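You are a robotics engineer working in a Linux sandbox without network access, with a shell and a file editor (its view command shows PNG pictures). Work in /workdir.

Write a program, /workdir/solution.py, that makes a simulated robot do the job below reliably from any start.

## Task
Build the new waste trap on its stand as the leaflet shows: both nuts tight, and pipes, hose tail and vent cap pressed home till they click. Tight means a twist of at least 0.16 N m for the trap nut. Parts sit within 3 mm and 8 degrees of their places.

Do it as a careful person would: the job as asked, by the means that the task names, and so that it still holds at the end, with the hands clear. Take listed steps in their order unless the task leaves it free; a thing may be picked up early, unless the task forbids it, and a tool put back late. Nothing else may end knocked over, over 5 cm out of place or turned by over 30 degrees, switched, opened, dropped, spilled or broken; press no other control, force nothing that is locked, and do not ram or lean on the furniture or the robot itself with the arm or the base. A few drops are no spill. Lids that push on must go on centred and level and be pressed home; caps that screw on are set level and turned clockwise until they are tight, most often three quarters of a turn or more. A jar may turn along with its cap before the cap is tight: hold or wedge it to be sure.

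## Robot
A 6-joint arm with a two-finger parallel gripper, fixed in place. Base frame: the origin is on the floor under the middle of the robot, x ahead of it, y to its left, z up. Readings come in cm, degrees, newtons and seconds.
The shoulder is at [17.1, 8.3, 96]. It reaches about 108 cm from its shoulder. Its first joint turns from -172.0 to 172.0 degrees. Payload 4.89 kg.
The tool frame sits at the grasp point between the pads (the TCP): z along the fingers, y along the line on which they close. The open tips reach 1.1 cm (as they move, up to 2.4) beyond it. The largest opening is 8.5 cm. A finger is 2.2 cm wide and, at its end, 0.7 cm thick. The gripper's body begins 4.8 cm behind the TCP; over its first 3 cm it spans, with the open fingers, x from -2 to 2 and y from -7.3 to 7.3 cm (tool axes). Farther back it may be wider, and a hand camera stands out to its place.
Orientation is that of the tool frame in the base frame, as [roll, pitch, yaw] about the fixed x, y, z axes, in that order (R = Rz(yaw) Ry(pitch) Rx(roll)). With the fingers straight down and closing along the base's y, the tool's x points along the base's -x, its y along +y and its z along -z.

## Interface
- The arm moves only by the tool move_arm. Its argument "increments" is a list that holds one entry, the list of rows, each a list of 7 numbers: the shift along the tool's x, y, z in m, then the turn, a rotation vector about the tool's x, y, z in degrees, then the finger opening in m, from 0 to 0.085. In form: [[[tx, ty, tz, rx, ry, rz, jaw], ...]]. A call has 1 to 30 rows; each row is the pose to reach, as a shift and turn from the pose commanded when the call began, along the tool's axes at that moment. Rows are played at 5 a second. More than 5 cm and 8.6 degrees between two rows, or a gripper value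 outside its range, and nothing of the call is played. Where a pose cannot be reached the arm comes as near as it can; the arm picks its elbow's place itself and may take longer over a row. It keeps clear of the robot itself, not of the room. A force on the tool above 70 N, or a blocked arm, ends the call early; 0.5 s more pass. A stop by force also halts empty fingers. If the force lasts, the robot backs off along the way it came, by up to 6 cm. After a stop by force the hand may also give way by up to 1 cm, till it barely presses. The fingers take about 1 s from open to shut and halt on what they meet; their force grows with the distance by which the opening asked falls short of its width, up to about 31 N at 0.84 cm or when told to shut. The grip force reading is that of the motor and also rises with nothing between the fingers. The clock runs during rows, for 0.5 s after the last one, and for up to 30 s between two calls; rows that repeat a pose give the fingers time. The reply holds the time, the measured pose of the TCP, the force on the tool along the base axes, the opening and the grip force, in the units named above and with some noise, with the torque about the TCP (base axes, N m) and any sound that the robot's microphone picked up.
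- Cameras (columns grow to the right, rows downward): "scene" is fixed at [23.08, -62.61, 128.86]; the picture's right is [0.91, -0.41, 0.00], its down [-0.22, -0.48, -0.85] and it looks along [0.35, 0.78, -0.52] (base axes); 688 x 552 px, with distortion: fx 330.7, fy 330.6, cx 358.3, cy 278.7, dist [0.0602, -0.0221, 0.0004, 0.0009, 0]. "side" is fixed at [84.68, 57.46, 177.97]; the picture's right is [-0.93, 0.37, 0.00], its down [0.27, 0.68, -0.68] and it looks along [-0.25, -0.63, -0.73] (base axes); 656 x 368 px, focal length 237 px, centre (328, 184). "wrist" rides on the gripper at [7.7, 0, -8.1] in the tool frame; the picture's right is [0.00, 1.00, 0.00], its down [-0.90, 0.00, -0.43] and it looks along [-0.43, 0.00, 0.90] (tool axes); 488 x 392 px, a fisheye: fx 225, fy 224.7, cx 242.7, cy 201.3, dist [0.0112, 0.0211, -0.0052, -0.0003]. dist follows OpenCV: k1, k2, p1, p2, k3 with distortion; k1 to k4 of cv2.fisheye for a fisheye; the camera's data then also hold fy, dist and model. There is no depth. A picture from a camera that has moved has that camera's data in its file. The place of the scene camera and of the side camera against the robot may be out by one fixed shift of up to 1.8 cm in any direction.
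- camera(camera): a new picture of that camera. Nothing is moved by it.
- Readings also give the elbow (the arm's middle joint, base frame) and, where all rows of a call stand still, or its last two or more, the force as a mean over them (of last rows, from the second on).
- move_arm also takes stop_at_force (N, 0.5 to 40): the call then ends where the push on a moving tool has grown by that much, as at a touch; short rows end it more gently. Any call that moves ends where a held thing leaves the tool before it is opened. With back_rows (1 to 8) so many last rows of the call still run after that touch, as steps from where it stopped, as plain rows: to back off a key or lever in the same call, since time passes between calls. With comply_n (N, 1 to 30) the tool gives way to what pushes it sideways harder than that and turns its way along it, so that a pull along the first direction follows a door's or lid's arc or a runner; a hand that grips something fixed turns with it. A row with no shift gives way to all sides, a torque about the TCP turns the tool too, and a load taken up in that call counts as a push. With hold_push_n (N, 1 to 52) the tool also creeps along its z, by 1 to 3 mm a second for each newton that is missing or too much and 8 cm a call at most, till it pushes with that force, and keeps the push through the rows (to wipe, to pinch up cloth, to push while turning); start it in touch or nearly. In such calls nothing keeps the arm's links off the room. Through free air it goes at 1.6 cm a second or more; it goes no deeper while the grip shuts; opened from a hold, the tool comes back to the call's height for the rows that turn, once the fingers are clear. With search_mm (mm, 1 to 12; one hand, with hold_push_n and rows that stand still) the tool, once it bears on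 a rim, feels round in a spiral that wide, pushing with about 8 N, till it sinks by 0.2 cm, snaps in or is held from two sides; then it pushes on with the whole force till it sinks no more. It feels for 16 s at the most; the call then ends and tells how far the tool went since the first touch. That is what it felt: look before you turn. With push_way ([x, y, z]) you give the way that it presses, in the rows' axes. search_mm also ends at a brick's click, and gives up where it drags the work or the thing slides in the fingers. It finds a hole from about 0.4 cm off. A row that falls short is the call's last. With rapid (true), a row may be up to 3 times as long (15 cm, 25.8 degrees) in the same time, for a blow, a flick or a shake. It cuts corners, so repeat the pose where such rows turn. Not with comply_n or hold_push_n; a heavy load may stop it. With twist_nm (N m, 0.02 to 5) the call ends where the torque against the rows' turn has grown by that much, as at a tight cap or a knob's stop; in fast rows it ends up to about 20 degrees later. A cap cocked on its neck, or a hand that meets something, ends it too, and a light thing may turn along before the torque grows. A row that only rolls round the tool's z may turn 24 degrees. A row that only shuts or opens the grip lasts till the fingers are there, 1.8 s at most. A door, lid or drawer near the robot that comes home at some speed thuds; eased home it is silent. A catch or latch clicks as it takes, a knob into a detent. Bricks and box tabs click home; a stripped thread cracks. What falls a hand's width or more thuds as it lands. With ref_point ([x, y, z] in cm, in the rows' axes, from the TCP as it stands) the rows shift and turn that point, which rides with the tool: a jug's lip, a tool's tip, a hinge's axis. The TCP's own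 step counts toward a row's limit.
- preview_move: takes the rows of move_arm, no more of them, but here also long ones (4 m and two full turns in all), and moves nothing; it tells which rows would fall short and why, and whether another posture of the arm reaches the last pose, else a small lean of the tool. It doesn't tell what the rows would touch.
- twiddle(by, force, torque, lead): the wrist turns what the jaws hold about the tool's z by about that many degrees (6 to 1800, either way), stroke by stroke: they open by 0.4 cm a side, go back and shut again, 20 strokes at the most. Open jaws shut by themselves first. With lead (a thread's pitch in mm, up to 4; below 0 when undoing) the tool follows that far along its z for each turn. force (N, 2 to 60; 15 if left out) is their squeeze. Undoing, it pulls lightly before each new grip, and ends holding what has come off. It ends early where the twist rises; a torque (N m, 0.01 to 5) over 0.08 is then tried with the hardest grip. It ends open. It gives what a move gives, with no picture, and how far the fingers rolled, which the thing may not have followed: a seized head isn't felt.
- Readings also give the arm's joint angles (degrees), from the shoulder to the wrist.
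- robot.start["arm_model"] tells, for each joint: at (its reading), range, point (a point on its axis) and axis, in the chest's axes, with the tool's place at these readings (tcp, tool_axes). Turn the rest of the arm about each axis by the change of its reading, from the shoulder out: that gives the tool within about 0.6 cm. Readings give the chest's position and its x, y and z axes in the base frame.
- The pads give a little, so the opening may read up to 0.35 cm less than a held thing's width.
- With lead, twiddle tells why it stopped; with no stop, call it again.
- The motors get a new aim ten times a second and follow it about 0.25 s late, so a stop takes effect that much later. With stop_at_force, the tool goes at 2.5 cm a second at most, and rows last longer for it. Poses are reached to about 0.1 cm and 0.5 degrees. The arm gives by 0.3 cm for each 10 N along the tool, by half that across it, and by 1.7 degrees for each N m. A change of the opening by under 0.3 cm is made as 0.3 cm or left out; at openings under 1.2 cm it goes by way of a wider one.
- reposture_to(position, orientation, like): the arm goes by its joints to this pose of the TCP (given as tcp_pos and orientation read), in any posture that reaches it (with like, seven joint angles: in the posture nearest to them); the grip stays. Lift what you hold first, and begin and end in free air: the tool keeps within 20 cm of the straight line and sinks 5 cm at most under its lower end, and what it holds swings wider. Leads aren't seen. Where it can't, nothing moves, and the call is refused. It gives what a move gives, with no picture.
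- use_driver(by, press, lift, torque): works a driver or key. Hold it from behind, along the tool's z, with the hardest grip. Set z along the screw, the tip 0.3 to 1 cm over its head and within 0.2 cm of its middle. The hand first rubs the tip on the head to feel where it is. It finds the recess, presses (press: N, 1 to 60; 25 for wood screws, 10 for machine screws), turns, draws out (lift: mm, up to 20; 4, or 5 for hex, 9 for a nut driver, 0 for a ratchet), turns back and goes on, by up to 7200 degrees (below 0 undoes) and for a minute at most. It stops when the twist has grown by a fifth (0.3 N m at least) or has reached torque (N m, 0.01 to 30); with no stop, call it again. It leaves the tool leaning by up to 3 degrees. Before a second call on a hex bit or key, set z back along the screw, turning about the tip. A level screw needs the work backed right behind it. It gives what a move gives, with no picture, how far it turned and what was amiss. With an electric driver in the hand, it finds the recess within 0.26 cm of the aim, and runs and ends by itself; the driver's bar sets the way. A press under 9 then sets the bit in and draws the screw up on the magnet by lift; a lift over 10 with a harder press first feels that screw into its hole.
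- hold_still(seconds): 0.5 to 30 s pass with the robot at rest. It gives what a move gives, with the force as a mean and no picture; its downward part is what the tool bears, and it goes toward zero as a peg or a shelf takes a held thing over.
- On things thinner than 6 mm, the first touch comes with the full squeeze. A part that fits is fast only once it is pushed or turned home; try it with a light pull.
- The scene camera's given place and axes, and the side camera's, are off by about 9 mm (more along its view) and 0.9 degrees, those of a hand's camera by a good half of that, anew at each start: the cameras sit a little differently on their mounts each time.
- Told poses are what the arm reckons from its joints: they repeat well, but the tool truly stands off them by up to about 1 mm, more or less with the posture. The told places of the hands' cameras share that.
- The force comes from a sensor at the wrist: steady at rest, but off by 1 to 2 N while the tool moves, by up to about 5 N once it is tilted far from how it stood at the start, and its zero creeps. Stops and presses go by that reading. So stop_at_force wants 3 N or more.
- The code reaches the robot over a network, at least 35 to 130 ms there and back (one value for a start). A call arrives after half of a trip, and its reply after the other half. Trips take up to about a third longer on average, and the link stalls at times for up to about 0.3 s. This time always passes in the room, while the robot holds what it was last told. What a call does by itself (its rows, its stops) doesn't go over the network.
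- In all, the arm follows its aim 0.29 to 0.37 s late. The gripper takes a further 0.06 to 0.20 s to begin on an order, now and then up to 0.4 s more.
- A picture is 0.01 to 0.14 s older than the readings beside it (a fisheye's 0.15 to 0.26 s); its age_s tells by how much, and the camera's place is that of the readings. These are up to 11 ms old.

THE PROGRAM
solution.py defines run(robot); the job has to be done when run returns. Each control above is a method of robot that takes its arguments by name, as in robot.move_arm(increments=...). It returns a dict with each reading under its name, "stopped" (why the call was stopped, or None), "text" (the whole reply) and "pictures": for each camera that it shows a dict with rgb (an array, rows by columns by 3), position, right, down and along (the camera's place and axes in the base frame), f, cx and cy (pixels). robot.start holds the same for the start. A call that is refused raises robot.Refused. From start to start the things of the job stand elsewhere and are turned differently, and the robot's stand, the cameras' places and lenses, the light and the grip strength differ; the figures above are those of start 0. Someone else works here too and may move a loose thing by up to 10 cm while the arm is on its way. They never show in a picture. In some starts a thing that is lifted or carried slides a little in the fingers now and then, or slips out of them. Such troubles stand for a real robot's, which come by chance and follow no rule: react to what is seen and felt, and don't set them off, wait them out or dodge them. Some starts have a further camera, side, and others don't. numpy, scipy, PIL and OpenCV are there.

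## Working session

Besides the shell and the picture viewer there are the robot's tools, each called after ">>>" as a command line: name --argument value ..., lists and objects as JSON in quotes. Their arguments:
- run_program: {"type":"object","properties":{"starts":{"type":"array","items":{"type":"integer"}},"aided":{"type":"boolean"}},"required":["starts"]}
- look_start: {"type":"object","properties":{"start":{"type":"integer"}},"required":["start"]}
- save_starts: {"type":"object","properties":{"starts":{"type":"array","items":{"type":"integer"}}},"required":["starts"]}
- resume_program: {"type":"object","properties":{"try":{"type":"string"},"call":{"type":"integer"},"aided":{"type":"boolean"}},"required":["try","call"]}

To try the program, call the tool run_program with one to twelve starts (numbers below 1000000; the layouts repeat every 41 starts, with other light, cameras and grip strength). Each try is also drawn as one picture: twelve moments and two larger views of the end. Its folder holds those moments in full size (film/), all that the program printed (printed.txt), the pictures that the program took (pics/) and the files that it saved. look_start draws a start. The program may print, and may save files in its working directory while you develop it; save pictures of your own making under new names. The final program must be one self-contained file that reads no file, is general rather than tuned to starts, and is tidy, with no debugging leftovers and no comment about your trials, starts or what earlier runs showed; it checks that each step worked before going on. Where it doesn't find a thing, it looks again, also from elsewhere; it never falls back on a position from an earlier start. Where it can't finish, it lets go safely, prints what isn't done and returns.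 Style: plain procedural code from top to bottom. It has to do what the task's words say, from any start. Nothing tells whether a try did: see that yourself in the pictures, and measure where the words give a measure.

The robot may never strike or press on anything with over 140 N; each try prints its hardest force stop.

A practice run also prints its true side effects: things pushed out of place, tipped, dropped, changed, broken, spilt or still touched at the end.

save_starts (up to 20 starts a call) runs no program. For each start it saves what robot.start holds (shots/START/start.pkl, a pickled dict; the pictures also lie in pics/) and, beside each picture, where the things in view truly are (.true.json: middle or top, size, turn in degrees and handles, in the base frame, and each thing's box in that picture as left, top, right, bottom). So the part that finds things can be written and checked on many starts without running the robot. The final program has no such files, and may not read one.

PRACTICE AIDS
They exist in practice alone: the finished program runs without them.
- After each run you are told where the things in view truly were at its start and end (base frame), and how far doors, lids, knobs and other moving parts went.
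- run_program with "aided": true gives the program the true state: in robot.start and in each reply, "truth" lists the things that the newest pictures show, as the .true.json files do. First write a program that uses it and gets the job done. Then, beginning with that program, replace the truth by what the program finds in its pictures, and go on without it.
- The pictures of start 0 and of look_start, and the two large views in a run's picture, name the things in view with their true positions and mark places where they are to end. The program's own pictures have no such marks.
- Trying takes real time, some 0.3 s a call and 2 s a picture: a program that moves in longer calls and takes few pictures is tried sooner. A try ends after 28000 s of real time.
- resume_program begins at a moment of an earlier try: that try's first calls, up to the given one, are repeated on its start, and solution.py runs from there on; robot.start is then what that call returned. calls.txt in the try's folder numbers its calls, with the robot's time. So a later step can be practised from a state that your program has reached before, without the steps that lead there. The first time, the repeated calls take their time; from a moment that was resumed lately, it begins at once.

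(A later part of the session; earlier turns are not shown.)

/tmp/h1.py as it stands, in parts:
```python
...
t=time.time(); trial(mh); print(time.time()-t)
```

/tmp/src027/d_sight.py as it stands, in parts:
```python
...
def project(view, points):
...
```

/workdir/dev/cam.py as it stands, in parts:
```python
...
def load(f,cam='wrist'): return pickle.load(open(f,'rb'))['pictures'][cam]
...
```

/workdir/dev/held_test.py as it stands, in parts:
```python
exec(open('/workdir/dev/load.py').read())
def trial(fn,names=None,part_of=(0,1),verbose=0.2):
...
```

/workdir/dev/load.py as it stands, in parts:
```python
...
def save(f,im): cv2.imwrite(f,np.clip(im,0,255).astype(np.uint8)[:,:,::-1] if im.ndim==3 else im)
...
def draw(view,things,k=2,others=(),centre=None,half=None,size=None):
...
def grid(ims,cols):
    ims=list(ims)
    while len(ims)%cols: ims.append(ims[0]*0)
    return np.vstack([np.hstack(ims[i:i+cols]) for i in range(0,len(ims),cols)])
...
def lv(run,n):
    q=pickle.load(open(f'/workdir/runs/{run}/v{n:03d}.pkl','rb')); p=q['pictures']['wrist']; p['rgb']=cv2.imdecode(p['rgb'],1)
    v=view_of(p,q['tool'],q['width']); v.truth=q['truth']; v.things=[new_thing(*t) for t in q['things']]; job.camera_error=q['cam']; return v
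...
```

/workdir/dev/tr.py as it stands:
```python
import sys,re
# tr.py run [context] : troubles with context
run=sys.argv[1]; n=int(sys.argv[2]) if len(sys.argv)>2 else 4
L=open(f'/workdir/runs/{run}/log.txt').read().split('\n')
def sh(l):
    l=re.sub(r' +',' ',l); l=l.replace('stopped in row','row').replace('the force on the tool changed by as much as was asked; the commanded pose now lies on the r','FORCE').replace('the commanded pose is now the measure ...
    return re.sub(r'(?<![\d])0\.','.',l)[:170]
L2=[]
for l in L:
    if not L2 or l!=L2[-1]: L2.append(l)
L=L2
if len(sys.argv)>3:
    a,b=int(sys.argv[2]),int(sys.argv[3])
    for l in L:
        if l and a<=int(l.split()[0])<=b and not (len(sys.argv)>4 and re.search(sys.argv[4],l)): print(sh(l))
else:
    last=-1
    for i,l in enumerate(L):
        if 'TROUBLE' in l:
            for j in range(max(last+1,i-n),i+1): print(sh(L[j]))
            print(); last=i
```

>>> run_program --starts '[212,213,214,215,216,217,219,220,221,222,223,224]' --aided false

```text
start 212: the program ran to its end; ended at 1166 s after 631 calls; force stops 0; side effects: none; picture: runs/027_start212/film.png
truly, at the start (base frame, cm): red seal middle [68.1, 10.6, 76.5], turned -90.0 degrees; red seal middle [68.1, 1.4, 76.5], turned -90.0 degrees; waste gasket middle [68.1, 29.5, 76.5], turned -90.0 degrees; waste bowl middle [88.1, 40.8, 77.4], turned -101.0 degrees; basket strainer middle [70.2, 20.4, 77.0], turned -135.0 degrees; blue check valve middle [90.1, -31.3, 76.4], turned -40.0 degrees; yellow vent float middle [74.7, -17.2, 76.3], turned -74.0 degrees; trap nut middle [91.1, 24.7, 76.1], turned 0.0 degrees; trap nut middle [90.7, -23.3, 76.1], turned -115.0 degrees; inlet pipe middle [77.6, 28.6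, 76.8], turned 5.0 degrees; hose tail middle [61.6, -13.5, 75.8], turned 96.0 degrees; outlet tee middle [81.4, -18.5, 77.1], turned -105.0 degrees; vent cap middle [94.7, 1.2, 75.7], turned 87.0 degrees
truly, at the end (base frame, cm): waste gasket middle [83.1, 10.5, 92.3], turned -89.0 degrees; waste bowl middle [83.1, 10.5, 92.9], turned -101.0 degrees; basket strainer middle [83.1, 10.5, 94.9], turned -135.0 degrees; trap nut middle [83.1, 10.6, 86.0], turned 5.0 degrees; trap nut middle [83.1, 1.4, 86.0], turned -109.0 degrees; inlet pipe middle [83.1, 12.9, 87.6], turned -90.0 degrees; hose tail middle [83.1, 16.7, 92.6], turned 157.0 degrees; outlet tee middle [83.1, -0.2, 88.6], turned -90.0 degrees; vent cap middle [83.1, 1.4, 94.1], turned -23.0 degrees; trap bend stand middle [83.1, 6.0, 80.6], turned -90.0 degrees; teal work board middle [77.6, 6.0, 76.2], turned -90.0 degrees
The trap is built.

start 213: the program ran to its end; ended at 1268 s after 659 calls; force stops 0; side effects: none; picture: runs/027_start213/film.png
truly, at the start (base frame, cm): red seal middle [58.1, 10.6, 76.5], turned -90.0 degrees; red seal middle [58.1, 1.4, 76.5], turned -90.0 degrees; waste gasket middle [58.1, 29.5, 76.5], turned -90.0 degrees; waste bowl middle [81.6, 41.2, 77.4], turned 28.0 degrees; basket strainer middle [66.2, 35.0, 77.0], turned -10.0 degrees; blue check valve middle [73.3, -7.6, 76.4], turned -94.0 degrees; yellow vent float middle [85.0, -25.4, 75.0], turned -86.0 degrees; trap nut middle [53.3, 39.9, 76.1], turned 30.0 degrees; trap nut middle [54.8, -23.5, 76.1], turned -158.0 degrees; inlet pipe middle [72.7, 23.8, 76.8], turned -149.0 degrees; hose tail middle [65.9, -15.5, 76.5], turned 7.0 degrees; outlet tee middle [80.2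, -17.6, 77.1], turned -53.0 degrees; vent cap middle [79.0, -35.2, 76.6], turned -170.0 degrees
truly, at the end (base frame, cm): waste gasket middle [73.1, 10.6, 92.3], turned -91.0 degrees; waste bowl middle [73.1, 10.6, 92.8], turned 28.0 degrees; basket strainer middle [73.1, 10.6, 94.9], turned -10.0 degrees; trap nut middle [73.2, 10.6, 86.0], turned 35.0 degrees; trap nut middle [73.1, 1.4, 86.0], turned -152.0 degrees; inlet pipe middle [73.2, 13.0, 87.6], turned -90.0 degrees; hose tail middle [73.2, 16.8, 92.6], turned -49.0 degrees; outlet tee middle [73.2, -0.1, 88.6], turned -88.0 degrees; vent cap middle [73.1, 1.4, 94.1], turned 176.0 degrees; trap bend stand middle [73.2, 6.0, 80.6], turned -90.0 degrees; teal work board middle [67.6, 6.0, 76.2], turned -90.0 degrees
Trying again: the check valve has been moved.
The trap is built.

start 214: the program ran to its end; ended at 1629 s after 790 calls; force stops 0; side effects: none; picture: runs/027_start214/film.png
truly, at the start (base frame, cm): red seal middle [63.1, 0.6, 76.5], turned -90.0 degrees; red seal middle [63.1, -8.6, 76.5], turned -90.0 degrees; waste gasket middle [63.1, 19.5, 76.5], turned -90.0 degrees; waste bowl middle [85.8, 30.0, 77.4], turned -156.0 degrees; basket strainer middle [61.5, 28.5, 77.0], turned -79.0 degrees; blue check valve middle [83.6, -16.6, 76.4], turned 154.0 degrees; yellow vent float middle [63.5, -39.0, 76.3], turned -70.0 degrees; trap nut middle [65.6, 10.5, 76.1], turned -113.0 degrees; trap nut middle [71.3, -22.3, 76.1], turned 27.0 degrees; inlet pipe middle [75.8, 18.0, 76.8], turned 158.0 degrees; hose tail middle [74.7, -42.7, 76.5], turned -24.0 degrees; outlet tee middle [90.1, -31.8, 76.4], turned -38.0 degrees; vent cap middle [86.5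, -41.4, 76.6], turned -19.0 degrees; trap bend stand middle [78.1, -4.0, 80.6], turned -90.0 degrees; teal work board middle [72.6, -4.0, 76.2], turned -90.0 degrees
truly, at the end (base frame, cm): waste gasket middle [78.1, 0.6, 92.3], turned 132.0 degrees; waste bowl middle [78.1, 0.7, 92.8], turned -156.0 degrees; basket strainer middle [78.0, 0.6, 94.9], turned -81.0 degrees; trap nut middle [78.1, 0.6, 86.0], turned -105.0 degrees; trap nut middle [78.1, -8.6, 86.0], turned 55.0 degrees; inlet pipe middle [78.1, 3.0, 87.6], turned -90.0 degrees; hose tail middle [78.1, 6.8, 92.6], turned 139.0 degrees; outlet tee middle [78.1, -10.1, 88.6], turned -89.0 degrees; vent cap middle [78.1, -8.6, 94.2], turned -19.0 degrees; trap bend stand middle [78.1, -4.0, 80.6], turned -90.0 degrees; teal work board middle [72.6, -4.0, 76.2], turned -90.0 degrees
Trying again: the nut slipped out of the fingers.
Trying again: the gasket slipped out of the fingers.
Trying again: the gasket slipped out of the fingers.
Trying again: the gasket slipped out of the fingers.
Trying again: the strainer slipped out of the fingers.
The trap is built.

start 215: the program ran to its end; ended at 1213 s after 627 calls; force stops 0; side effects: none; picture: runs/027_start215/film.png
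truly, at the start (base frame, cm): red seal middle [53.1, 5.6, 76.5], turned -90.0 degrees; red seal middle [53.1, -3.6, 76.5], turned -90.0 degrees; waste gasket middle [53.1, 24.5, 76.5], turned -90.0 degrees; waste bowl middle [71.9, 36.5, 77.4], turned 158.0 degrees; basket strainer middle [76.6, 25.7, 77.0], turned 95.0 degrees; blue check valve middle [58.6, -25.2, 76.4], turned -167.0 degrees; yellow vent float middle [65.2, -28.0, 76.3], turned -52.0 degrees; trap nut middle [53.1, 15.3, 76.1], turned -90.0 degrees; trap nut middle [63.5, -16.3, 76.1], turned -149.0 degrees; inlet pipe middle [60.2, 26.7, 76.8], turned -84.0 degrees; hose tail middle [76.6, -31.6, 76.5], turned 33.0 degrees; outlet tee middle [77.9, -23.8, 76.8], turned 18.0 degrees; vent cap middle [53.4, -33.9, 76.6], turned -63.0 degrees; trap bend stand middle [68.1, 1.0, 80.6], turned -90.0 degrees; teal work board middle [62.6, 1.0, 76.2], turned -90.0 degrees; waste trap leaflet middle [94.6, -1.8, 87.3], turned -82.0 degrees
truly, at the end (base frame, cm): waste gasket middle [68.2, 5.7, 92.3], turned -88.0 degrees; waste bowl middle [68.2, 5.6, 92.8], turned 158.0 degrees; basket strainer middle [68.1, 5.6, 94.9], turned 95.0 degrees; trap nut middle [68.1, 5.6, 86.0], turned -85.0 degrees; trap nut middle [68.1, -3.6, 86.0], turned -143.0 degrees; inlet pipe middle [68.1, 8.0, 87.6], turned -89.0 degrees; hose tail middle [68.1, 11.8, 92.6], turned -59.0 degrees; outlet tee middle [68.1, -5.1, 88.6], turned -90.0 degrees; vent cap middle [68.1, -3.6, 94.2], turned -61.0 degrees; trap bend stand middle [68.1, 1.0, 80.6], turned -90.0 degrees; teal work board middle [62.6, 1.0, 76.2], turned -90.0 degrees
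Trying again: the fingers did not close on the nut as they should.
The trap is built.

start 216: the program ran to its end; ended at 1198 s after 621 calls; force stops 0; side effects: none; picture: runs/027_start216/film.png
truly, at the start (base frame, cm): red seal middle [68.1, 15.6, 76.5], turned -90.0 degrees; red seal middle [68.1, 6.4, 76.5], turned -90.0 degrees; waste gasket middle [68.1, 34.5, 76.5], turned -90.0 degrees; waste bowl middle [91.3, 46.1, 77.4], turned -114.0 degrees; basket strainer middle [64.2, 45.4, 77.0], turned -166.0 degrees; blue check valve middle [74.9, 3.9, 76.4], turned 2.0 degrees; yellow vent float middle [89.6, -12.5, 76.3], turned -177.0 degrees; trap nut middle [72.7, 44.9, 76.1], turned 63.0 degrees; trap nut middle [71.8, -13.7, 76.1], turned 115.0 degrees; inlet pipe middle [88.8, 32.6, 76.8], turned -27.0 degrees; hose tail middle [90.1, -7.9, 76.5], turned 4.0 degrees; outlet tee middle [93.9, -21.1, 76.7], turned -75.0 degrees; vent cap middle [61.4, -14.9, 76.1], turned -143.0 degrees; trap bend stand middle [83.1, 11.0, 80.6], turned -90.0 degrees; teal work board middle [77.6, 11.0, 76.2], turned -90.0 degrees
truly, at the end (base frame, cm): waste gasket middle [83.0, 15.6, 92.3], turned -101.0 degrees; waste bowl middle [83.0, 15.7, 92.8], turned -145.0 degrees; basket strainer middle [83.0, 15.7, 94.9], turned -167.0 degrees; trap nut middle [83.0, 15.7, 86.0], turned 69.0 degrees; trap nut middle [83.0, 6.5, 86.0], turned 122.0 degrees; inlet pipe middle [83.0, 18.0, 87.6], turned -89.0 degrees; hose tail middle [83.0, 21.9, 92.6], turned -178.0 degrees; outlet tee middle [83.1, 4.9, 88.6], turned -88.0 degrees; vent cap middle [83.0, 6.5, 94.2], turned 172.0 degrees; trap bend stand middle [83.0, 11.1, 80.6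], turned -90.0 degrees; teal work board middle [77.6, 11.0, 76.2], turned -90.0 degrees
Trying again: the gasket slipped out of the fingers.
The trap is built.

start 217: the program ran to its end; ended at 1247 s after 656 calls; force stops 0; side effects: none; picture: runs/027_start217/film.png
truly, at the start (base frame, cm): red seal middle [68.1, 5.6, 76.5], turned -90.0 degrees; red seal middle [68.1, -3.6, 76.5], turned -90.0 degrees; waste gasket middle [68.1, 24.5, 76.5], turned -90.0 degrees; waste bowl middle [69.8, 35.7, 77.4], turned 105.0 degrees; basket strainer middle [62.3, 15.5, 76.8], turned 106.0 degrees; blue check valve middle [93.8, -22.1, 74.6], turned -89.0 degrees; yellow vent float middle [78.3, -19.2, 76.3], turned 84.0 degrees; trap nut middle [74.6, 16.6, 76.1], turned 72.0 degrees; trap nut middle [65.1, -11.7, 76.1], turned -18.0 degrees; inlet pipe middle [91.6, 18.8, 76.6], turned 98.0 degrees; hose tail middle [73.9, -1.9, 76.5], turned 178.0 degrees; outlet tee middle [84.6, -19.5, 80.4], turned -90.0 degrees; vent cap middle [76.0, -25.6, 76.6], turned 176.0 degrees; teal work board middle [77.6, 1.0, 76.2], turned -90.0 degrees; trap bend stand middle [83.1, 1.0, 80.6], turned -90.0 degrees
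truly, at the end (base frame, cm): red seal middle [83.1, 5.6, 86.1], turned -90.0 degrees; red seal middle [83.1, -3.6, 86.1], turned -91.0 degrees; waste gasket middle [83.2, 5.6, 92.3], turned -94.0 degrees; waste bowl middle [83.2, 5.6, 92.8], turned 105.0 degrees; basket strainer middle [83.2, 5.6, 94.9], turned 103.0 degrees; blue check valve middle [83.2, 11.8, 91.1], turned -9.0 degrees; yellow vent float middle [83.1, -3.6, 93.7], turned 85.0 degrees; trap nut middle [83.1, 5.6, 86.0], turned 66.0 degrees; trap nut middle [83.1, -3.6, 86.0], turned -12.0 degrees; inlet pipe middle [83.2, 8.0, 87.6], turned -90.0 degrees; hose tail middle [83.2, 11.8, 92.6], turned -66.0 degrees; outlet tee middle [83.1, -5.2, 88.6], turned -91.0 degrees; vent cap middle [83.1, -3.6, 94.1], turned -177.0 degrees; trap bend stand middle [83.1, 1.0, 80.6], turned -90.0 degrees; teal work board middle [77.6, 1.0, 76.2], turned -90.0 degrees; waste trap leaflet middle [105.8, 1.0, 87.3], turned -90.0 degrees
The trap is built.

start 219: the program ran to its end; ended at 1896 s after 895 calls; force stops 0; side effects: none; picture: runs/027_start219/film.png
truly, at the start (base frame, cm): red seal middle [73.1, 10.6, 76.5], turned -90.0 degrees; red seal middle [73.1, 1.4, 76.5], turned -90.0 degrees; waste gasket middle [73.1, 29.5, 76.5], turned -90.0 degrees; waste bowl middle [74.2, 41.0, 77.4], turned -141.0 degrees; basket strainer middle [82.6, 27.2, 77.0], turned -179.0 degrees; blue check valve middle [69.1, -22.7, 76.4], turned -136.0 degrees; yellow vent float middle [80.5, -18.4, 76.3], turned 71.0 degrees; trap nut middle [77.5, 20.0, 76.1], turned 3.0 degrees; trap nut middle [76.1, -9.6, 76.1], turned -95.0 degrees; inlet pipe middle [92.8, 24.5, 76.8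], turned 70.0 degrees; hose tail middle [96.9, -19.7, 76.5], turned 98.0 degrees; outlet tee middle [87.6, -32.9, 77.1], turned -154.0 degrees; vent cap middle [99.4, -13.8, 75.7], turned -88.0 degrees
truly, at the end (base frame, cm): red seal middle [88.1, 10.7, 86.1], turned -92.0 degrees; red seal middle [88.1, 1.4, 86.1], turned -89.0 degrees; waste gasket middle [73.1, 29.5, 76.5], turned -90.0 degrees; waste bowl middle [74.2, 41.0, 77.4], turned -141.0 degrees; basket strainer middle [82.6, 27.2, 77.0], turned -179.0 degrees; blue check valve middle [88.2, 16.9, 91.1], turned 164.0 degrees; yellow vent float middle [88.1, 1.4, 93.7], turned 75.0 degrees; trap nut middle [88.1, 10.6, 86.0], turned 11.0 degrees; trap nut middle [88.1, 1.4, 86.0], turned -88.0 degrees; inlet pipe middle [88.1, 13.0, 87.6], turned -91.0 degrees; hose tail middle [112.7, -11.5, 75.5], turned -149.0 degrees; outlet tee middle [88.1, -0.1, 88.6], turned -90.0 degrees; vent cap middle [77.4, -9.2, 76.9], turned -45.0 degrees; trap bend stand middle [88.1, 6.0, 80.6], turned -90.0 degrees; teal work board middle [82.6, 6.0, 76.2], turned -90.0 degrees
Trying again: no hose tail can be found.
Trying again: no hose tail can be found.
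Trying again: no hose tail can be found.
Trying again: no hose tail can be found.
Stopped: too many tries have failed. Not done: hose tail, vent cap, gasket, bowl, strainer.

start 220: the program ran to its end; ended at 2268 s after 1085 calls; force stops 0; side effects: none; picture: runs/027_start220/film.png
truly, at the start (base frame, cm): red seal middle [73.1, 15.6, 76.5], turned -90.0 degrees; red seal middle [73.1, 6.4, 76.5], turned -90.0 degrees; waste gasket middle [73.1, 34.5, 76.5], turned -90.0 degrees; waste bowl middle [89.8, 37.7, 77.4], turned 151.0 degrees; basket strainer middle [66.9, 44.2, 76.6], turned 31.0 degrees; blue check valve middle [78.0, -24.3, 76.4], turned -133.0 degrees; yellow vent float middle [82.8, -24.8, 76.3], turned 80.0 degrees; trap nut middle [69.1, 24.7, 76.1], turned 123.0 degrees; trap nut middle [83.9, -19.0, 76.1], turned -168.0 degrees; inlet pipe middle [77.0, 47.2, 76.8], turned -74.0 degrees; hose tail middle [98.7, -20.3, 75.7], turned -85.0 degrees; outlet tee middle [85.7, -6.7, 77.1], turned -60.0 degrees; vent cap middle [74.4, -3.8, 76.6], turned -70.0 degrees
truly, at the end (base frame, cm): red seal middle [88.2, 15.6, 86.1], turned -90.0 degrees; red seal middle [88.2, 6.4, 86.1], turned -90.0 degrees; waste gasket middle [88.1, 15.5, 92.3], turned -90.0 degrees; waste bowl middle [88.1, 15.6, 92.8], turned 145.0 degrees; basket strainer middle [66.8, 44.2, 76.6], turned 31.0 degrees; yellow vent float middle [88.1, 6.5, 93.7], turned 82.0 degrees; trap nut middle [88.1, 15.6, 86.0], turned 134.0 degrees; trap nut middle [88.1, 6.4, 86.0], turned -162.0 degrees; inlet pipe middle [88.1, 17.9, 87.6], turned -90.0 degrees; hose tail middle [88.1, 21.8, 92.6], turned 67.0 degrees; outlet tee middle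 [88.2, 4.9, 88.6], turned -89.0 degrees; vent cap middle [88.1, 6.4, 94.1], turned -70.0 degrees
Trying again: the check valve slipped out of the fingers.
Trying again: the check valve slipped out of the fingers.
Trying again: the hose tail slipped out of the fingers.
Trying again: there is no place to look from.
Trying again: there is no place to look from.
Trying again: there is no place to look from.
Trying again: there is no place to look from.
Trying again: there is no place to look from.
Trying again: no strainer can be found.
Trying again: no strainer can be found.
Trying again: no strainer can be found.
Trying again: no strainer can be found.
Stopped: too many tries have failed. Not done: strainer.

start 221: the program ran to its end; ended at 1042 s after 565 calls; force stops 0; side effects: none; picture: runs/027_start221/film.png
truly, at the start (base frame, cm): red seal middle [58.1, 15.6, 76.5], turned -90.0 degrees; red seal middle [58.1, 6.4, 76.5], turned -90.0 degrees; waste gasket middle [58.1, 34.5, 76.5], turned -90.0 degrees; waste bowl middle [68.7, 42.9, 77.4], turned -90.0 degrees; basket strainer middle [60.0, 45.3, 77.0], turned -100.0 degrees; blue check valve middle [65.3, -2.0, 76.4], turned 48.0 degrees; yellow vent float middle [85.7, -26.8, 75.0], turned -88.0 degrees; trap nut middle [53.4, 24.7, 76.1], turned -124.0 degrees; trap nut middle [66.5, -9.0, 76.1], turned 81.0 degrees; inlet pipe middle [85.0, 37.5, 76.1], turned -158.0 degrees; hose tail middle [53.8, -12.7, 76.5], turned 65.0 degrees; outlet tee middle [58.8, -26.2, 77.1], turned 28.0 degrees; vent cap middle [78.0, -18.4, 76.6], turned -99.0 degrees
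truly, at the end (base frame, cm): red seal middle [73.2, 15.6, 86.1], turned -89.0 degrees; red seal middle [73.1, 6.4, 86.1], turned -90.0 degrees; waste gasket middle [73.1, 15.6, 92.3], turned -89.0 degrees; waste bowl middle [73.1, 15.6, 92.8], turned -89.0 degrees; basket strainer middle [73.1, 15.6, 94.9], turned -100.0 degrees; yellow vent float middle [73.1, 6.4, 93.7], turned -129.0 degrees; trap nut middle [73.1, 15.6, 86.0], turned -115.0 degrees; trap nut middle [73.1, 6.4, 86.0], turned 89.0 degrees; inlet pipe middle [73.2, 17.9, 87.6], turned -91.0 degrees; hose tail middle [73.2, 21.8, 92.6], turned -108.0 degrees; outlet tee middle [73.1, 4.8, 88.6], turned -90.0 degrees; vent cap middle [73.1, 6.4, 94.1], turned -98.0 degrees; trap bend stand middle [73.1, 11.0, 80.6], turned -90.0 degrees; teal work board middle [67.6, 11.0, 76.2], turned -90.0 degrees
The trap is built.

start 222: the program ran to its end; ended at 1539 s after 830 calls; force stops 0; side effects: none; picture: runs/027_start222/film.png
truly, at the start (base frame, cm): red seal middle [63.1, 5.6, 76.5], turned -90.0 degrees; red seal middle [63.1, -3.6, 76.5], turned -90.0 degrees; waste gasket middle [63.1, 24.5, 76.5], turned -90.0 degrees; waste bowl middle [85.1, 33.2, 77.4], turned -123.0 degrees; basket strainer middle [70.6, 23.8, 77.0], turned 91.0 degrees; blue check valve middle [79.4, -13.4, 76.4], turned 145.0 degrees; yellow vent float middle [56.1, -30.6, 75.2], turned 11.0 degrees; trap nut middle [65.0, 15.0, 76.1], turned 44.0 degrees; trap nut middle [69.4, -21.9, 76.1], turned 26.0 degrees; inlet pipe middle [79.6, 20.5, 79.4], turned -90.0 degrees; hose tail middle [66.8, -12.6, 76.5], turned -140.0 degrees; outlet tee middle [73.1, -36.3, 77.1], turned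 131.0 degrees; vent cap middle [85.3, -31.0, 76.6], turned 38.0 degrees; trap bend stand middle [78.1, 1.0, 80.6], turned -90.0 degrees; teal work board middle [72.6, 1.0, 76.2], turned -90.0 degrees
truly, at the end (base frame, cm): red seal middle [78.1, 5.6, 86.1], turned -88.0 degrees; red seal middle [78.2, -3.6, 86.1], turned -90.0 degrees; waste gasket middle [78.1, 5.6, 92.3], turned -91.0 degrees; waste bowl middle [78.2, 5.6, 92.8], turned -123.0 degrees; basket strainer middle [78.2, 5.5, 94.9], turned 90.0 degrees; trap nut middle [78.2, 5.6, 86.0], turned 52.0 degrees; trap nut middle [78.2, -3.6, 86.0], turned 31.0 degrees; inlet pipe middle [78.1, 8.0, 87.6], turned -89.0 degrees; hose tail middle [78.1, 11.8, 92.6], turned 78.0 degrees; outlet tee middle [78.1, -5.1, 88.6], turned -91.0 degrees; vent cap middle [78.2, -3.6, 94.1], turned 38.0 degrees; trap bend stand middle [78.2, 1.0, 80.6], turned -90.0 degrees; teal work board middle [72.6, 1.0, 76.2], turned -90.0 degrees
Trying again: it is unclear how the outlet tee lies in the fingers.
Trying again: the outlet tee has been moved.
Trying again: the outlet tee does not go into its place.
Trying again: the check valve has been moved.
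The trap is built.

start 223: the program ran to its end; ended at 1144 s after 625 calls; force stops 0; side effects: none; picture: runs/027_start223/film.png
truly, at the start (base frame, cm): red seal middle [63.1, 15.6, 76.5], turned -90.0 degrees; red seal middle [63.1, 6.4, 76.5], turned -90.0 degrees; waste gasket middle [63.1, 34.5, 76.5], turned -90.0 degrees; waste bowl middle [83.3, 42.8, 77.4], turned 178.0 degrees; basket strainer middle [62.6, 44.0, 77.0], turned 18.0 degrees; blue check valve middle [68.9, 2.6, 76.4], turned -72.0 degrees; yellow vent float middle [90.2, 1.8, 75.0], turned 96.0 degrees; trap nut middle [63.8, 23.7, 76.1], turned 25.0 degrees; trap nut middle [58.9, -6.4, 76.1], turned -122.0 degrees; inlet pipe middle [76.9, 31.1, 76.8], turned -177.0 degrees; hose tail middle [69.4, -24.7, 76.5], turned -73.0 degrees; outlet tee middle [70.4, -19.4, 77.1], turned -156.0 degrees; vent cap middle [71.7, -11.4, 76.6], turned -67.0 degrees; trap bend stand middle [78.1, 11.0, 80.6], turned -90.0 degrees; teal work board middle [72.6, 11.0, 76.2], turned -90.0 degrees
truly, at the end (base frame, cm): waste gasket middle [78.0, 15.5, 92.3], turned -93.0 degrees; waste bowl middle [78.1, 15.6, 92.8], turned 178.0 degrees; basket strainer middle [78.1, 15.5, 94.9], turned 18.0 degrees; trap nut middle [78.1, 15.6, 86.0], turned 24.0 degrees; trap nut middle [78.1, 6.4, 86.0], turned -116.0 degrees; inlet pipe middle [78.0, 17.9, 87.6], turned -90.0 degrees; hose tail middle [78.0, 21.8, 92.6], turned 139.0 degrees; outlet tee middle [78.1, 4.8, 88.6], turned -91.0 degrees; vent cap middle [78.1, 6.4, 94.1], turned -67.0 degrees; trap bend stand middle [78.1, 11.0, 80.6], turned -90.0 degrees; teal work board middle [72.6, 11.0, 76.2], turned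 -90.0 degrees
The trap is built.

start 224: the program ran to its end; ended at 1104 s after 588 calls; force stops 0; side effects: none; picture: runs/027_start224/film.png
truly, at the start (base frame, cm): red seal middle [63.1, 10.6, 76.5], turned -90.0 degrees; red seal middle [63.1, 1.4, 76.5], turned -90.0 degrees; waste gasket middle [63.1, 29.5, 76.5], turned -90.0 degrees; waste bowl middle [83.4, 41.3, 77.4], turned 30.0 degrees; basket strainer middle [61.8, 39.7, 77.0], turned -180.0 degrees; blue check valve middle [84.0, -29.1, 76.4], turned 162.0 degrees; yellow vent float middle [68.5, 1.2, 76.3], turned 18.0 degrees; trap nut middle [58.5, 21.1, 76.1], turned 165.0 degrees; trap nut middle [69.4, -9.7, 76.1], turned 102.0 degrees; inlet pipe middle [71.8, 25.1, 76.8], turned -72.0 degrees; hose tail middle [60.2, -14.4, 76.5], turned 19.0 degrees; outlet tee middle [72.8, -20.8, 77.1], turned -159.0 degrees; vent cap middle [89.5, -3.4, 75.8], turned -92.0 degrees; trap bend stand middle [78.1, 6.0, 80.6], turned -90.0 degrees; teal work board middle [72.6, 6.0, 76.2], turned -90.0 degrees
truly, at the end (base frame, cm): red seal middle [78.2, 10.6, 86.1], turned -90.0 degrees; red seal middle [78.2, 1.4, 86.1], turned -90.0 degrees; waste gasket middle [78.2, 10.6, 92.3], turned -91.0 degrees; waste bowl middle [78.2, 10.6, 92.8], turned 30.0 degrees; basket strainer middle [78.1, 10.6, 94.9], turned 180.0 degrees; blue check valve middle [78.2, 16.8, 91.1], turned 162.0 degrees; yellow vent float middle [78.2, 1.4, 93.7], turned 22.0 degrees; trap nut middle [78.2, 1.4, 86.0], turned 171.0 degrees; trap nut middle [78.2, 10.6, 86.0], turned 111.0 degrees; inlet pipe middle [78.2, 13.0, 87.6], turned -90.0 degrees; hose tail middle [78.2, 16.8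, 92.6], turned -108.0 degrees; outlet tee middle [78.2, -0.1, 88.6], turned -89.0 degrees; vent cap middle [78.2, 1.4, 94.1], turned -138.0 degrees; trap bend stand middle [78.2, 6.0, 80.6], turned -90.0 degrees; teal work board middle [72.6, 6.0, 76.2], turned -90.0 degrees
The trap is built.
```

```bash
cd /workdir; grep -n "=====\|TROUBLE" runs/027_start219/log.txt | cut -c1-100 | tail -14; grep "hose tail" runs/027_start219/log.txt | cut -c1-120 | head -12; echo; grep -n "=====\|TROUBLE" runs/027_start220/log.txt | cut -c1-100 | tail -22;  grep "strainer" runs/027_start220/log.txt | grep -v "=====\|TROUBLE"| cut -c1-120 | head -20
```

```text
56:  156 v33 ===== inlet nut call 86 real 357
88:  268 v44 ===== outlet nut call 144 real 674
120:  386 v55 ===== inlet pipe call 202 real 1019
174:  627 v82 ===== outlet tee call 320 real 1506
207:  750 v101 ===== check valve call 386 real 1772
226:  795 v110 ===== vent float call 413 real 1869
247:  840 v119 ===== hose tail call 440 real 1970
285: 1114 v161 TROUBLE no hose tail can be found
289: 1140 v164 ===== hose tail call 568 real 2515
321: 1337 v195 TROUBLE no hose tail can be found
325: 1357 v198 ===== hose tail call 663 real 2923
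359: 1583 v234 TROUBLE no hose tail can be found
363: 1606 v237 ===== hose tail call 773 real 3369
402: 1890 v279 TROUBLE no hose tail can be found
   55 v15 found hose tail [ 96.95 -19.67  76.45] tilt 90.0 sh 0.77 n 286 m 56 
  448 v61 review hose tail [ 96.57 -19.68  77.24] tilt 101.7 sh 0.20 n 175 m -0 
  840 v119 ===== hose tail call 440 real 1970
  852 v122 on trap hose tail [85.65  9.45 94.75] tilt 71.7 sh 0.31 n 169 m -0 
  852 v122 on trap hose tail [86.83  8.66 94.53] tilt 74.5 sh 0.34 n 204 m -0 
  852 v122 on trap hose tail [86.76  9.35 94.59] tilt 78.5 sh 0.37 n 205 m -0 
  925 v132 search hose tail [84.17 14.41 77.36] tilt 52.5 sh 0.71 n 57 m 10 
  942 v134 review hose tail [84.02 13.98 77.8 ] tilt 90.0 sh 0.19 n 149 m -19 
 1000 v144 search hose tail [85.76 14.7  78.33] tilt 72.3 sh 0.84 n 66 m 22 
 1020 v146 review hose tail [85.4  14.45 78.67] tilt 95.5 sh 0.15 n 164 m -0 
 1098 v159 search hose tail [111.94 -11.94  75.98] tilt 70.2 sh 0.74 n 67 m 15 
 1114 v161 review hose tail [111.44 -11.92  76.01] tilt 79.4 sh 0.43 n 133 m -7 

271: 1018 v154 ===== hose tail call 540 real 2442
272: 1018 v154 TROUBLE there is no place to look from
276: 1032 v157 ===== hose tail call 549 real 2469
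277: 1032 v157 TROUBLE there is no place to look from
281: 1046 v160 ===== hose tail call 558 real 2490
282: 1046 v160 TROUBLE there is no place to look from
286: 1060 v163 ===== hose tail call 567 real 2511
287: 1060 v163 TROUBLE there is no place to look from
291: 1074 v166 ===== hose tail call 576 real 2535
292: 1074 v166 TROUBLE there is no place to look from
296: 1088 v169 ===== hose tail call 585 real 2561
329: 1208 v188 ===== vent cap call 655 real 2859
356: 1274 v199 ===== gasket call 695 real 3015
376: 1320 v208 ===== bowl call 723 real 3119
401: 1375 v217 ===== strainer call 758 real 3273
414: 1594 v248 TROUBLE no strainer can be found
417: 1615 v251 ===== strainer call 852 real 3729
432: 1841 v280 TROUBLE no strainer can be found
435: 1868 v283 ===== strainer call 944 real 4235
449: 2052 v306 TROUBLE no strainer can be found
452: 2079 v309 ===== strainer call 1020 real 4573
466: 2261 v332 TROUBLE no strainer can be found
 1394 v220 on trap strainer [88.67 20.91 96.98] tilt 144.8 sh 0.51 n 241 m 2 
 1394 v220 on trap strainer [85.41  0.12 94.  ] tilt 19.1 sh 0.23 n 137 m -0 
 1394 v220 on trap strainer [85.22  1.52 95.15] tilt 26.3 sh 0.36 n 185 m -0 
 1441 v224 search strainer [67.74 43.95 77.57] tilt 84.9 sh 0.60 n 167 m 14 
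 1452 v226 review strainer [67.45 44.22 78.1 ] tilt 69.5 sh 0.49 n 216 m 2 
 1452 v226 refound strainer [66.11 44.27 76.83] tilt 47.6 sh 0.60 n 162 m 12 
 1477 v230 search strainer [ 99.56 -43.71  76.58] tilt 16.6 sh 0.65 n 265 m 20 
 1489 v232 review strainer [ 99.24 -42.86  76.87] tilt 4.8 sh 0.34 n 130 m -0 
 1547 v242 search strainer [ 99.67 -42.87  76.5 ] tilt 38.5 sh 0.74 n 181 m 12 
 1566 v244 review strainer [100.22 -43.06  76.02] tilt 38.6 sh 0.41 n 159 m -0 
 1566 v244 refound strainer [103.91 -46.45  76.07] tilt 115.6 sh 0.53 n 237 m 3 
 1594 v248 search strainer [ 64.94 -13.98  76.52] tilt 85.3 sh 0.68 n 110 m 38 
 1625 v253 review strainer [ 64.76 -14.24  76.54] tilt 90.0 sh 0.55 n 225 m 10 
 1625 v253 refound strainer [ 62.8  -21.97  76.54] tilt 90.0 sh 0.43 n 204 m 0 
 1646 v256 on trap strainer [85.23  1.54 95.21] tilt 26.6 sh 0.31 n 189 m -0 
 1646 v256 on trap strainer [87.83  0.13 94.56] tilt 10.1 sh 0.31 n 136 m -0 
 1646 v256 on trap strainer [88.06 17.14 98.03] tilt 8.2 sh 0.22 n 203 m -0 
 1704 v260 search strainer [102.33 -44.95  76.77] tilt 83.6 sh 0.53 n 111 m 19 
 1716 v262 review strainer [102.26 -44.8   76.85] tilt 68.0 sh 0.47 n 208 m -2 
 1716 v262 refound strainer [110.96 -46.55  76.07] tilt 127.7 sh 0.56 n 221 m 5 
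```

```bash
cd /workdir && python3 dev/tr.py 027_start219 380 520 | head -30; python3 dev/tr.py 027_start220 0 60 | cut -c1-110;  python3 dev/tr.py 027_start220 960 1110 "built|check " | cut -c1-130
```

```text
 386 v55 built .73 372.00 [88.11 6.1 85.98] .01
 386 v55 inspect nut [88.1 1.49 85.76] tilt .3 sh .71 n 219 m 44 
 386 v55 off [-.02 -.01 -1.01] .29
 386 v55 ===== inlet pipe call 202 real 1019
 397 v57 review inlet pipe [92.88 24.59 76.73] tilt 84.5 sh .92 n 357 m 104 
 397 v57 plan aside 2.09 lean 16/0 (5.20 6.70) tcp [ .07 -1.33 8.15] cam el 44
 404 v58 before grasp .94 139
 404 v58 final inlet pipe [92.88 24.6 76.74] tilt 84.5 sh .93 n 497 m 105 
 410 v58 grip inlet pipe 5.20 5.16
 412 v59 held [-.01 -.02 -.05] [-.05 -.46 -.04] sh .97 n 95 
 412 v59 aside .08 [ 76.98 -25.6 77.61] 90.00
 430 v59 > row 8: FORCEo [ 76.95 -33.77 78.93] [-.1 -.3 .6]
 448 v61 review hose tail [ 96.57 -19.68 77.24] tilt 101.7 sh .20 n 175 m -0 
 448 v61 review vent cap [ 99.44 -13.77 75.66] tilt 90.0 sh .90 n 159 m 59 
 448 v61 plan aside 6.09 lean 15/45 (3.50 5.00) tcp [-1.58 -. 1.02] cam el 29
 465 v62 before grasp .81 61
 465 v62 final vent cap [ 99.44 -13.77 75.66] tilt 90.0 sh .87 n 219 m 51 
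 471 v62 grip vent cap 3.50 3.44
 473 v63 held [-.01 -.05 -. ] [ .05 .15 -.2 ] sh .82 n 41 
 473 v63 aside 4.05 [ 75.68 -10.84 76.52] 60.00
 487 v63 > row 6: FORCEo [ 75.84 -10.79 78.33] [ .7 1.6 -.4]
 502 v65 review inlet pipe [ 74.33 -29.89 76.9 ] tilt 84.2 sh .80 n 370 m 53 
 502 v65 plan 1.86 lean 39/45 (5.20 6.70) tcp [-.16 -1.21 9.07] cam el 89
 508 v66 before grasp .57 129
 508 v66 final inlet pipe [ 74.34 -29.92 76.78] tilt 84.7 sh .87 n 494 m 82 
 513 v66 grip inlet pipe 5.20 5.16
 515 v67 held [-. -.02 .03] [ .31 -.33 .22] sh .81 n 114 
 54 v15 bench [ .15 .71 -.38] [-.26 .33 .21] [82.64 11.1 75.1 ] [88.12 11.16 86.07] (.92 534 634.13) [100.64 1
 54 v15 found seal [73.15 15.68 76.53] tilt .0 sh .73 n 429 m 52 
 54 v15 found seal [73.11 6.52 76.53] tilt .0 sh .74 n 421 m 46 
 54 v15 found check valve [ 78.12 -24.22 76.44] tilt .3 sh .74 n 147 m 15 
 54 v15 found vent float [ 82.89 -24.69 76.19] tilt .0 sh .83 n 126 m 23 
 54 v15 found outlet tee [85.75 -6.6 77.07] tilt 89.7 sh .82 n 707 m 46 
 54 v15 found inlet pipe [76.92 47.29 76.81] tilt 84.3 sh .93 n 531 m 73 
 54 v15 found bowl [89.76 37.88 77.4 ] tilt .0 sh .84 n 503 m 128 
 54 v15 found vent cap [74.46 -3.68 76.64] tilt .0 sh .76 n 301 m 24 
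 54 v15 found nut [ 83.98 -18.91 76.11] tilt .0 sh .84 n 527 m 84 
 54 v15 found nut [69.13 24.77 76.11] tilt .0 sh .79 n 578 m 79 
 54 v15 found hose tail [ 98.79 -20.17 75.68] tilt 83.0 sh .74 n 196 m 26 
 54 v15 found gasket [73.12 34.59 76.43] tilt .1 sh .73 n 463 m 46 
 54 v15 ===== inlet seal call 31 real 141
 964 v146 review hose tail [ 98.88 -20.08 75.7 ] tilt 81.0 sh .84 n 134 m 31 
 964 v146 plan .90 lean 36/45 (2.86 4.36) tcp [-1.26 .32 3.05] cam el 89
 967 v147 before grasp .88 57
 967 v147 final hose tail [ 98.92 -20.08 75.7 ] tilt 80.5 sh .84 n 189 m 27 
 973 v147 grip hose tail 2.86 2.85
 975 v148 held [.01 .03 .01] [-.11 -.01 -.02] sh .75 n 63 
 980 v148 > row 11: the held thing left the tool;  heard: thud [ 92.74 2.65 100.06] [-1.2 .8 -1.3]
 981 v148 TROUBLE the hose tail slipped out of the fingers
 1003 v151 review hose tail [93.1 4.07 76.57] tilt 32.8 sh .27 n 185 m -0 
 1003 v151 refound hose tail [95.84 5.49 76.7 ] tilt 99.2 sh .74 n 194 m 27 
 1018 v154 ===== hose tail call 540 real 2442
 1018 v154 TROUBLE there is no place to look from
 1032 v157 ===== hose tail call 549 real 2469
 1032 v157 TROUBLE there is no place to look from
 1046 v160 ===== hose tail call 558 real 2490
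 1046 v160 TROUBLE there is no place to look from
 1060 v163 ===== hose tail call 567 real 2511
 1060 v163 TROUBLE there is no place to look from
 1074 v166 ===== hose tail call 576 real 2535
 1074 v166 TROUBLE there is no place to look from
 1088 v169 ===== hose tail call 585 real 2561
 1102 v171 review hose tail [95.85 5.48 76.54] tilt 95.5 sh .89 n 167 m 42 
 1102 v171 plan 3.01 lean 51/45 (2.86 4.36) tcp [-2. -.08 3.06] cam el 1
```

View /workdir/runs/027_start219/film.png

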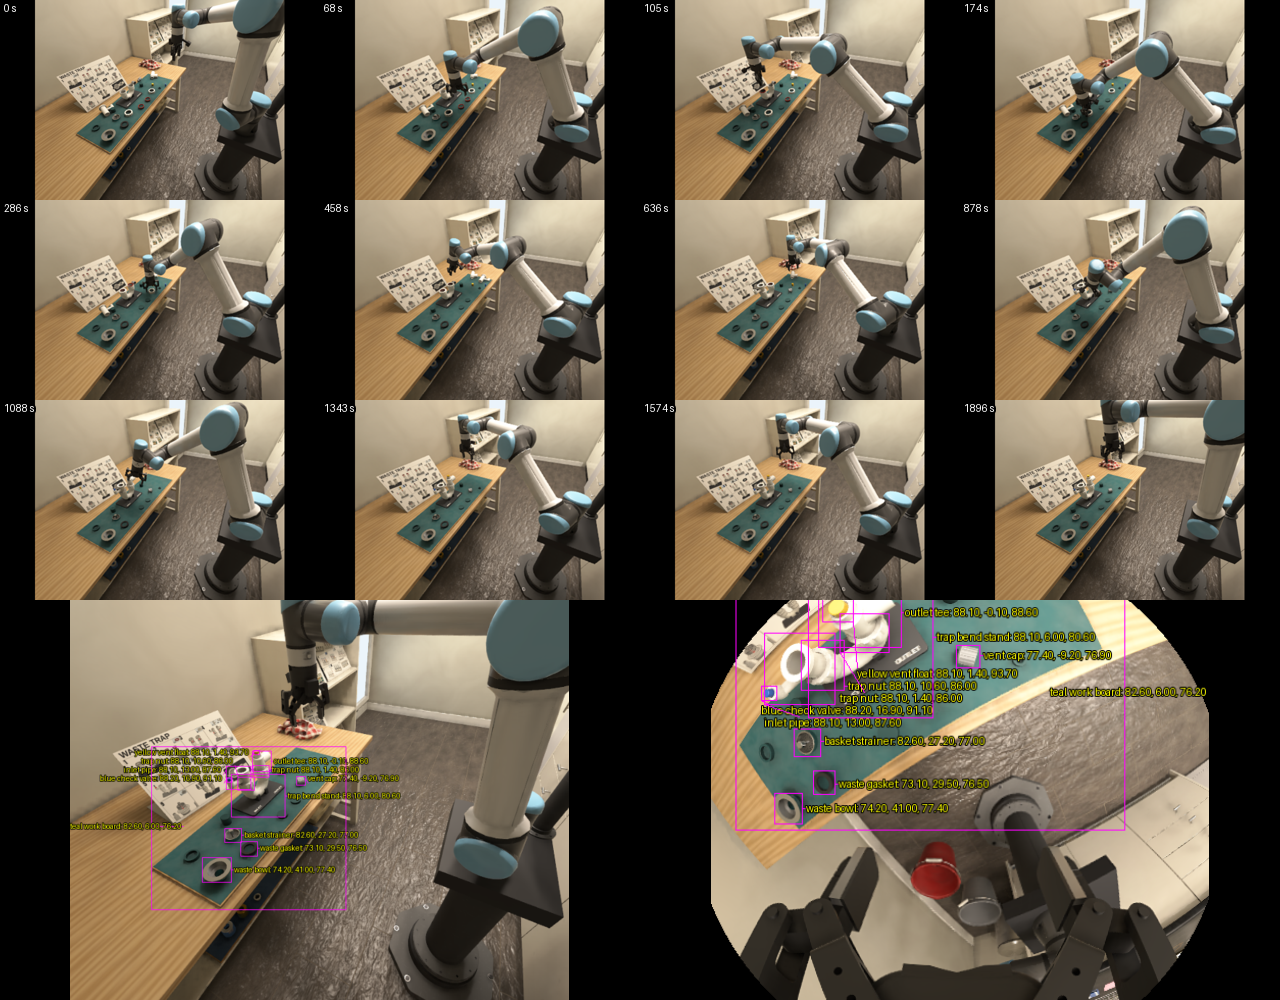

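```bash
cd /workdir && cat > /tmp/a.py <<'E'
exec(open('/workdir/dev/load.py').read())
run='027_start219'
ims=[]
for n in (55,57,59,60,61):
    v=lv(run,n); im=draw(v,[t for t in v.things if t.name=='hose tail'],k=0.86); cv2.putText(im,str(n),(5,20),0,.7,(255,255,0),2); ims.append(im[:336,:419])
v=lv(run,161); im=draw(v,[],centre=np.array([112.7,-11.5,75.5]),half=12,size=420); ims.append(im[42:378,:419])
run='027_start220'
for n in (5,6,7,225,226,224):
    v=lv(run,n); im=draw(v,[],centre=np.array([66.9,44.2,76.6]),half=7,size=420); cv2.putText(im,str(n),(5,70),0,.7,(255,255,0),2); ims.append(im[42:378,:419])
save('/tmp/o.png',grid(ims,3))
E
python3 /tmp/a.py
```

```text
(no output)
```

View /tmp/o.png

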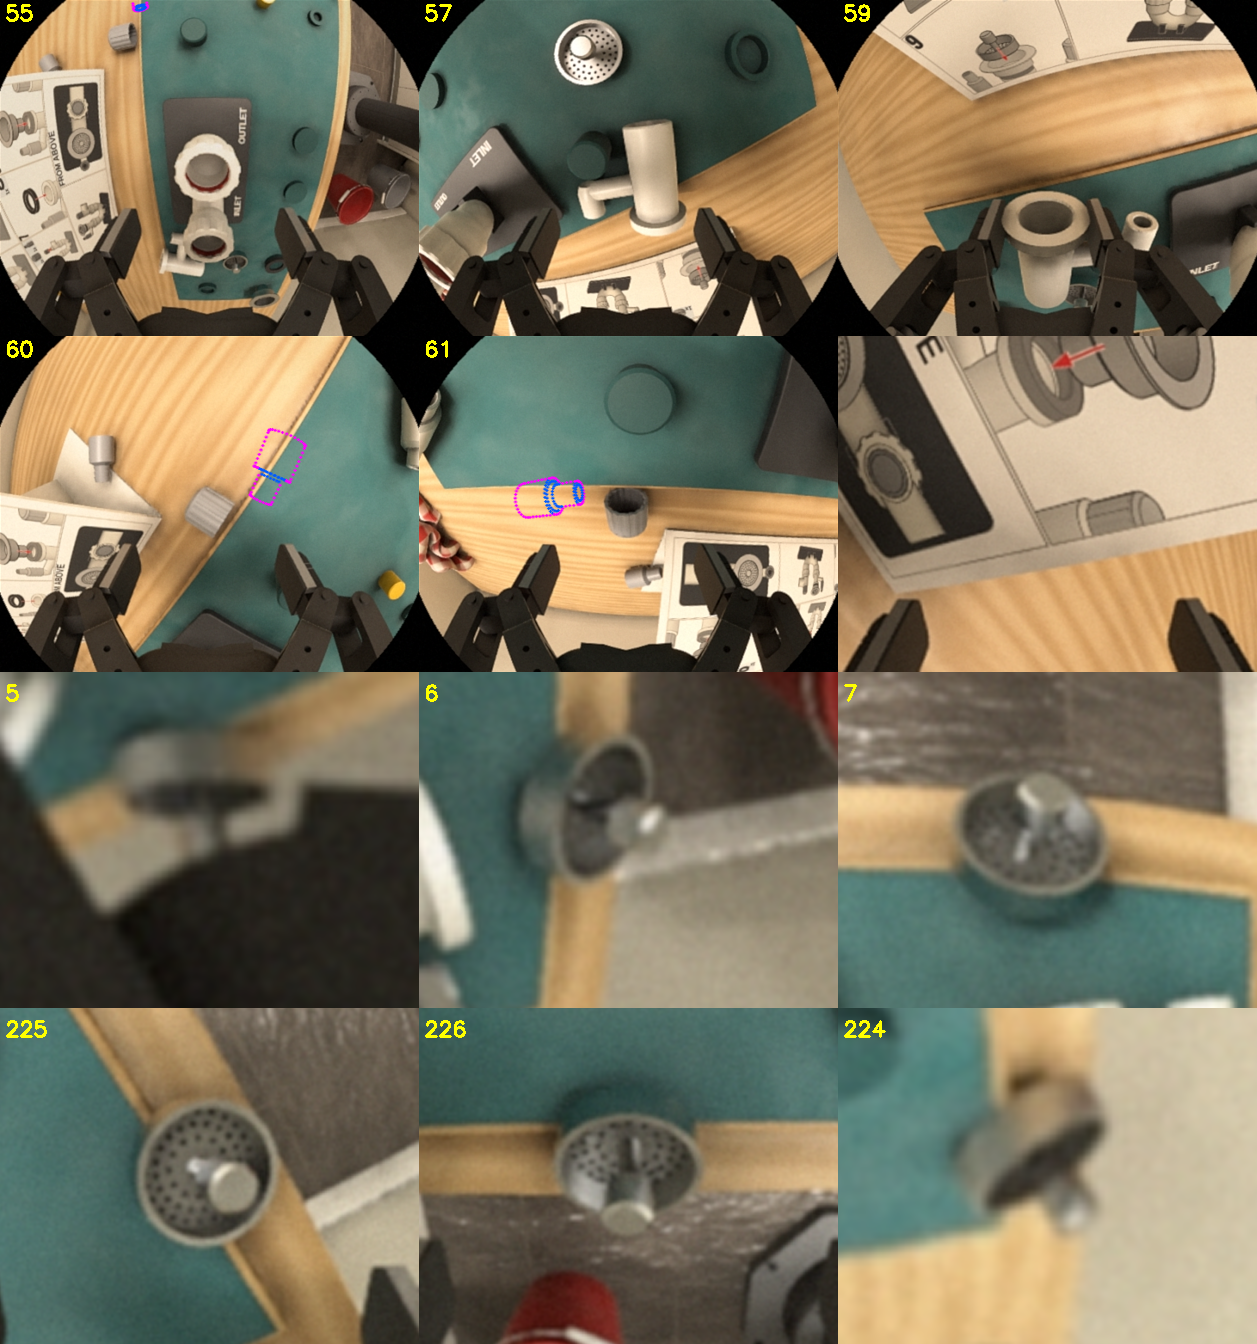

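```bash
cd /workdir && ls -d runs/*_start14 runs/*_start55 runs/*_start96 runs/*_start137 2>/dev/null; cat > /tmp/a.py <<'E'
exec(open('/workdir/dev/load.py').read())
for run in sorted(glob.glob('runs/0[12]*_start14')):
    last=None
    for f in sorted(glob.glob(run+'/v[0-9]*.pkl'))[:130]:
        q=pickle.load(open(f,'rb'))
        for t in q.get('truth') or []:
            if t['name']=='hose tail' and (t['centre'],t['yaw'])!=last: last=(t['centre'],t['yaw']); print(f,last,t['tilt'])
run='027_start219'; ims=[]
for n in range(2,56):
    v=lv(run,n); c=project(v,np.array([96.9,-19.7,76.5]))
    if 30<c[0]<458 and 10<c[1]<300:
        im=draw(v,[],centre=np.array([96.9,-19.7,76.5]),half=6,size=200); cv2.putText(im,str(n),(5,20),0,.7,(255,0,0),2); ims.append(im)
save('/tmp/o.png',grid(ims,6))
E
python3 /tmp/a.py; grep "=====" runs/027_start219/log.txt | head -5
```

```text
runs/020_start14
runs/020_start14/v001.pkl ([96.9, -19.8, 76.5], 98.0) 90
runs/020_start14/v019.pkl ([118.1, -12.0, 75.5], 18.0) 90
   55 v15 ===== inlet seal call 31 real 136
  114 v24 ===== outlet seal call 59 real 255
  156 v33 ===== inlet nut call 86 real 357
  268 v44 ===== outlet nut call 144 real 674
  386 v55 ===== inlet pipe call 202 real 1019
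```

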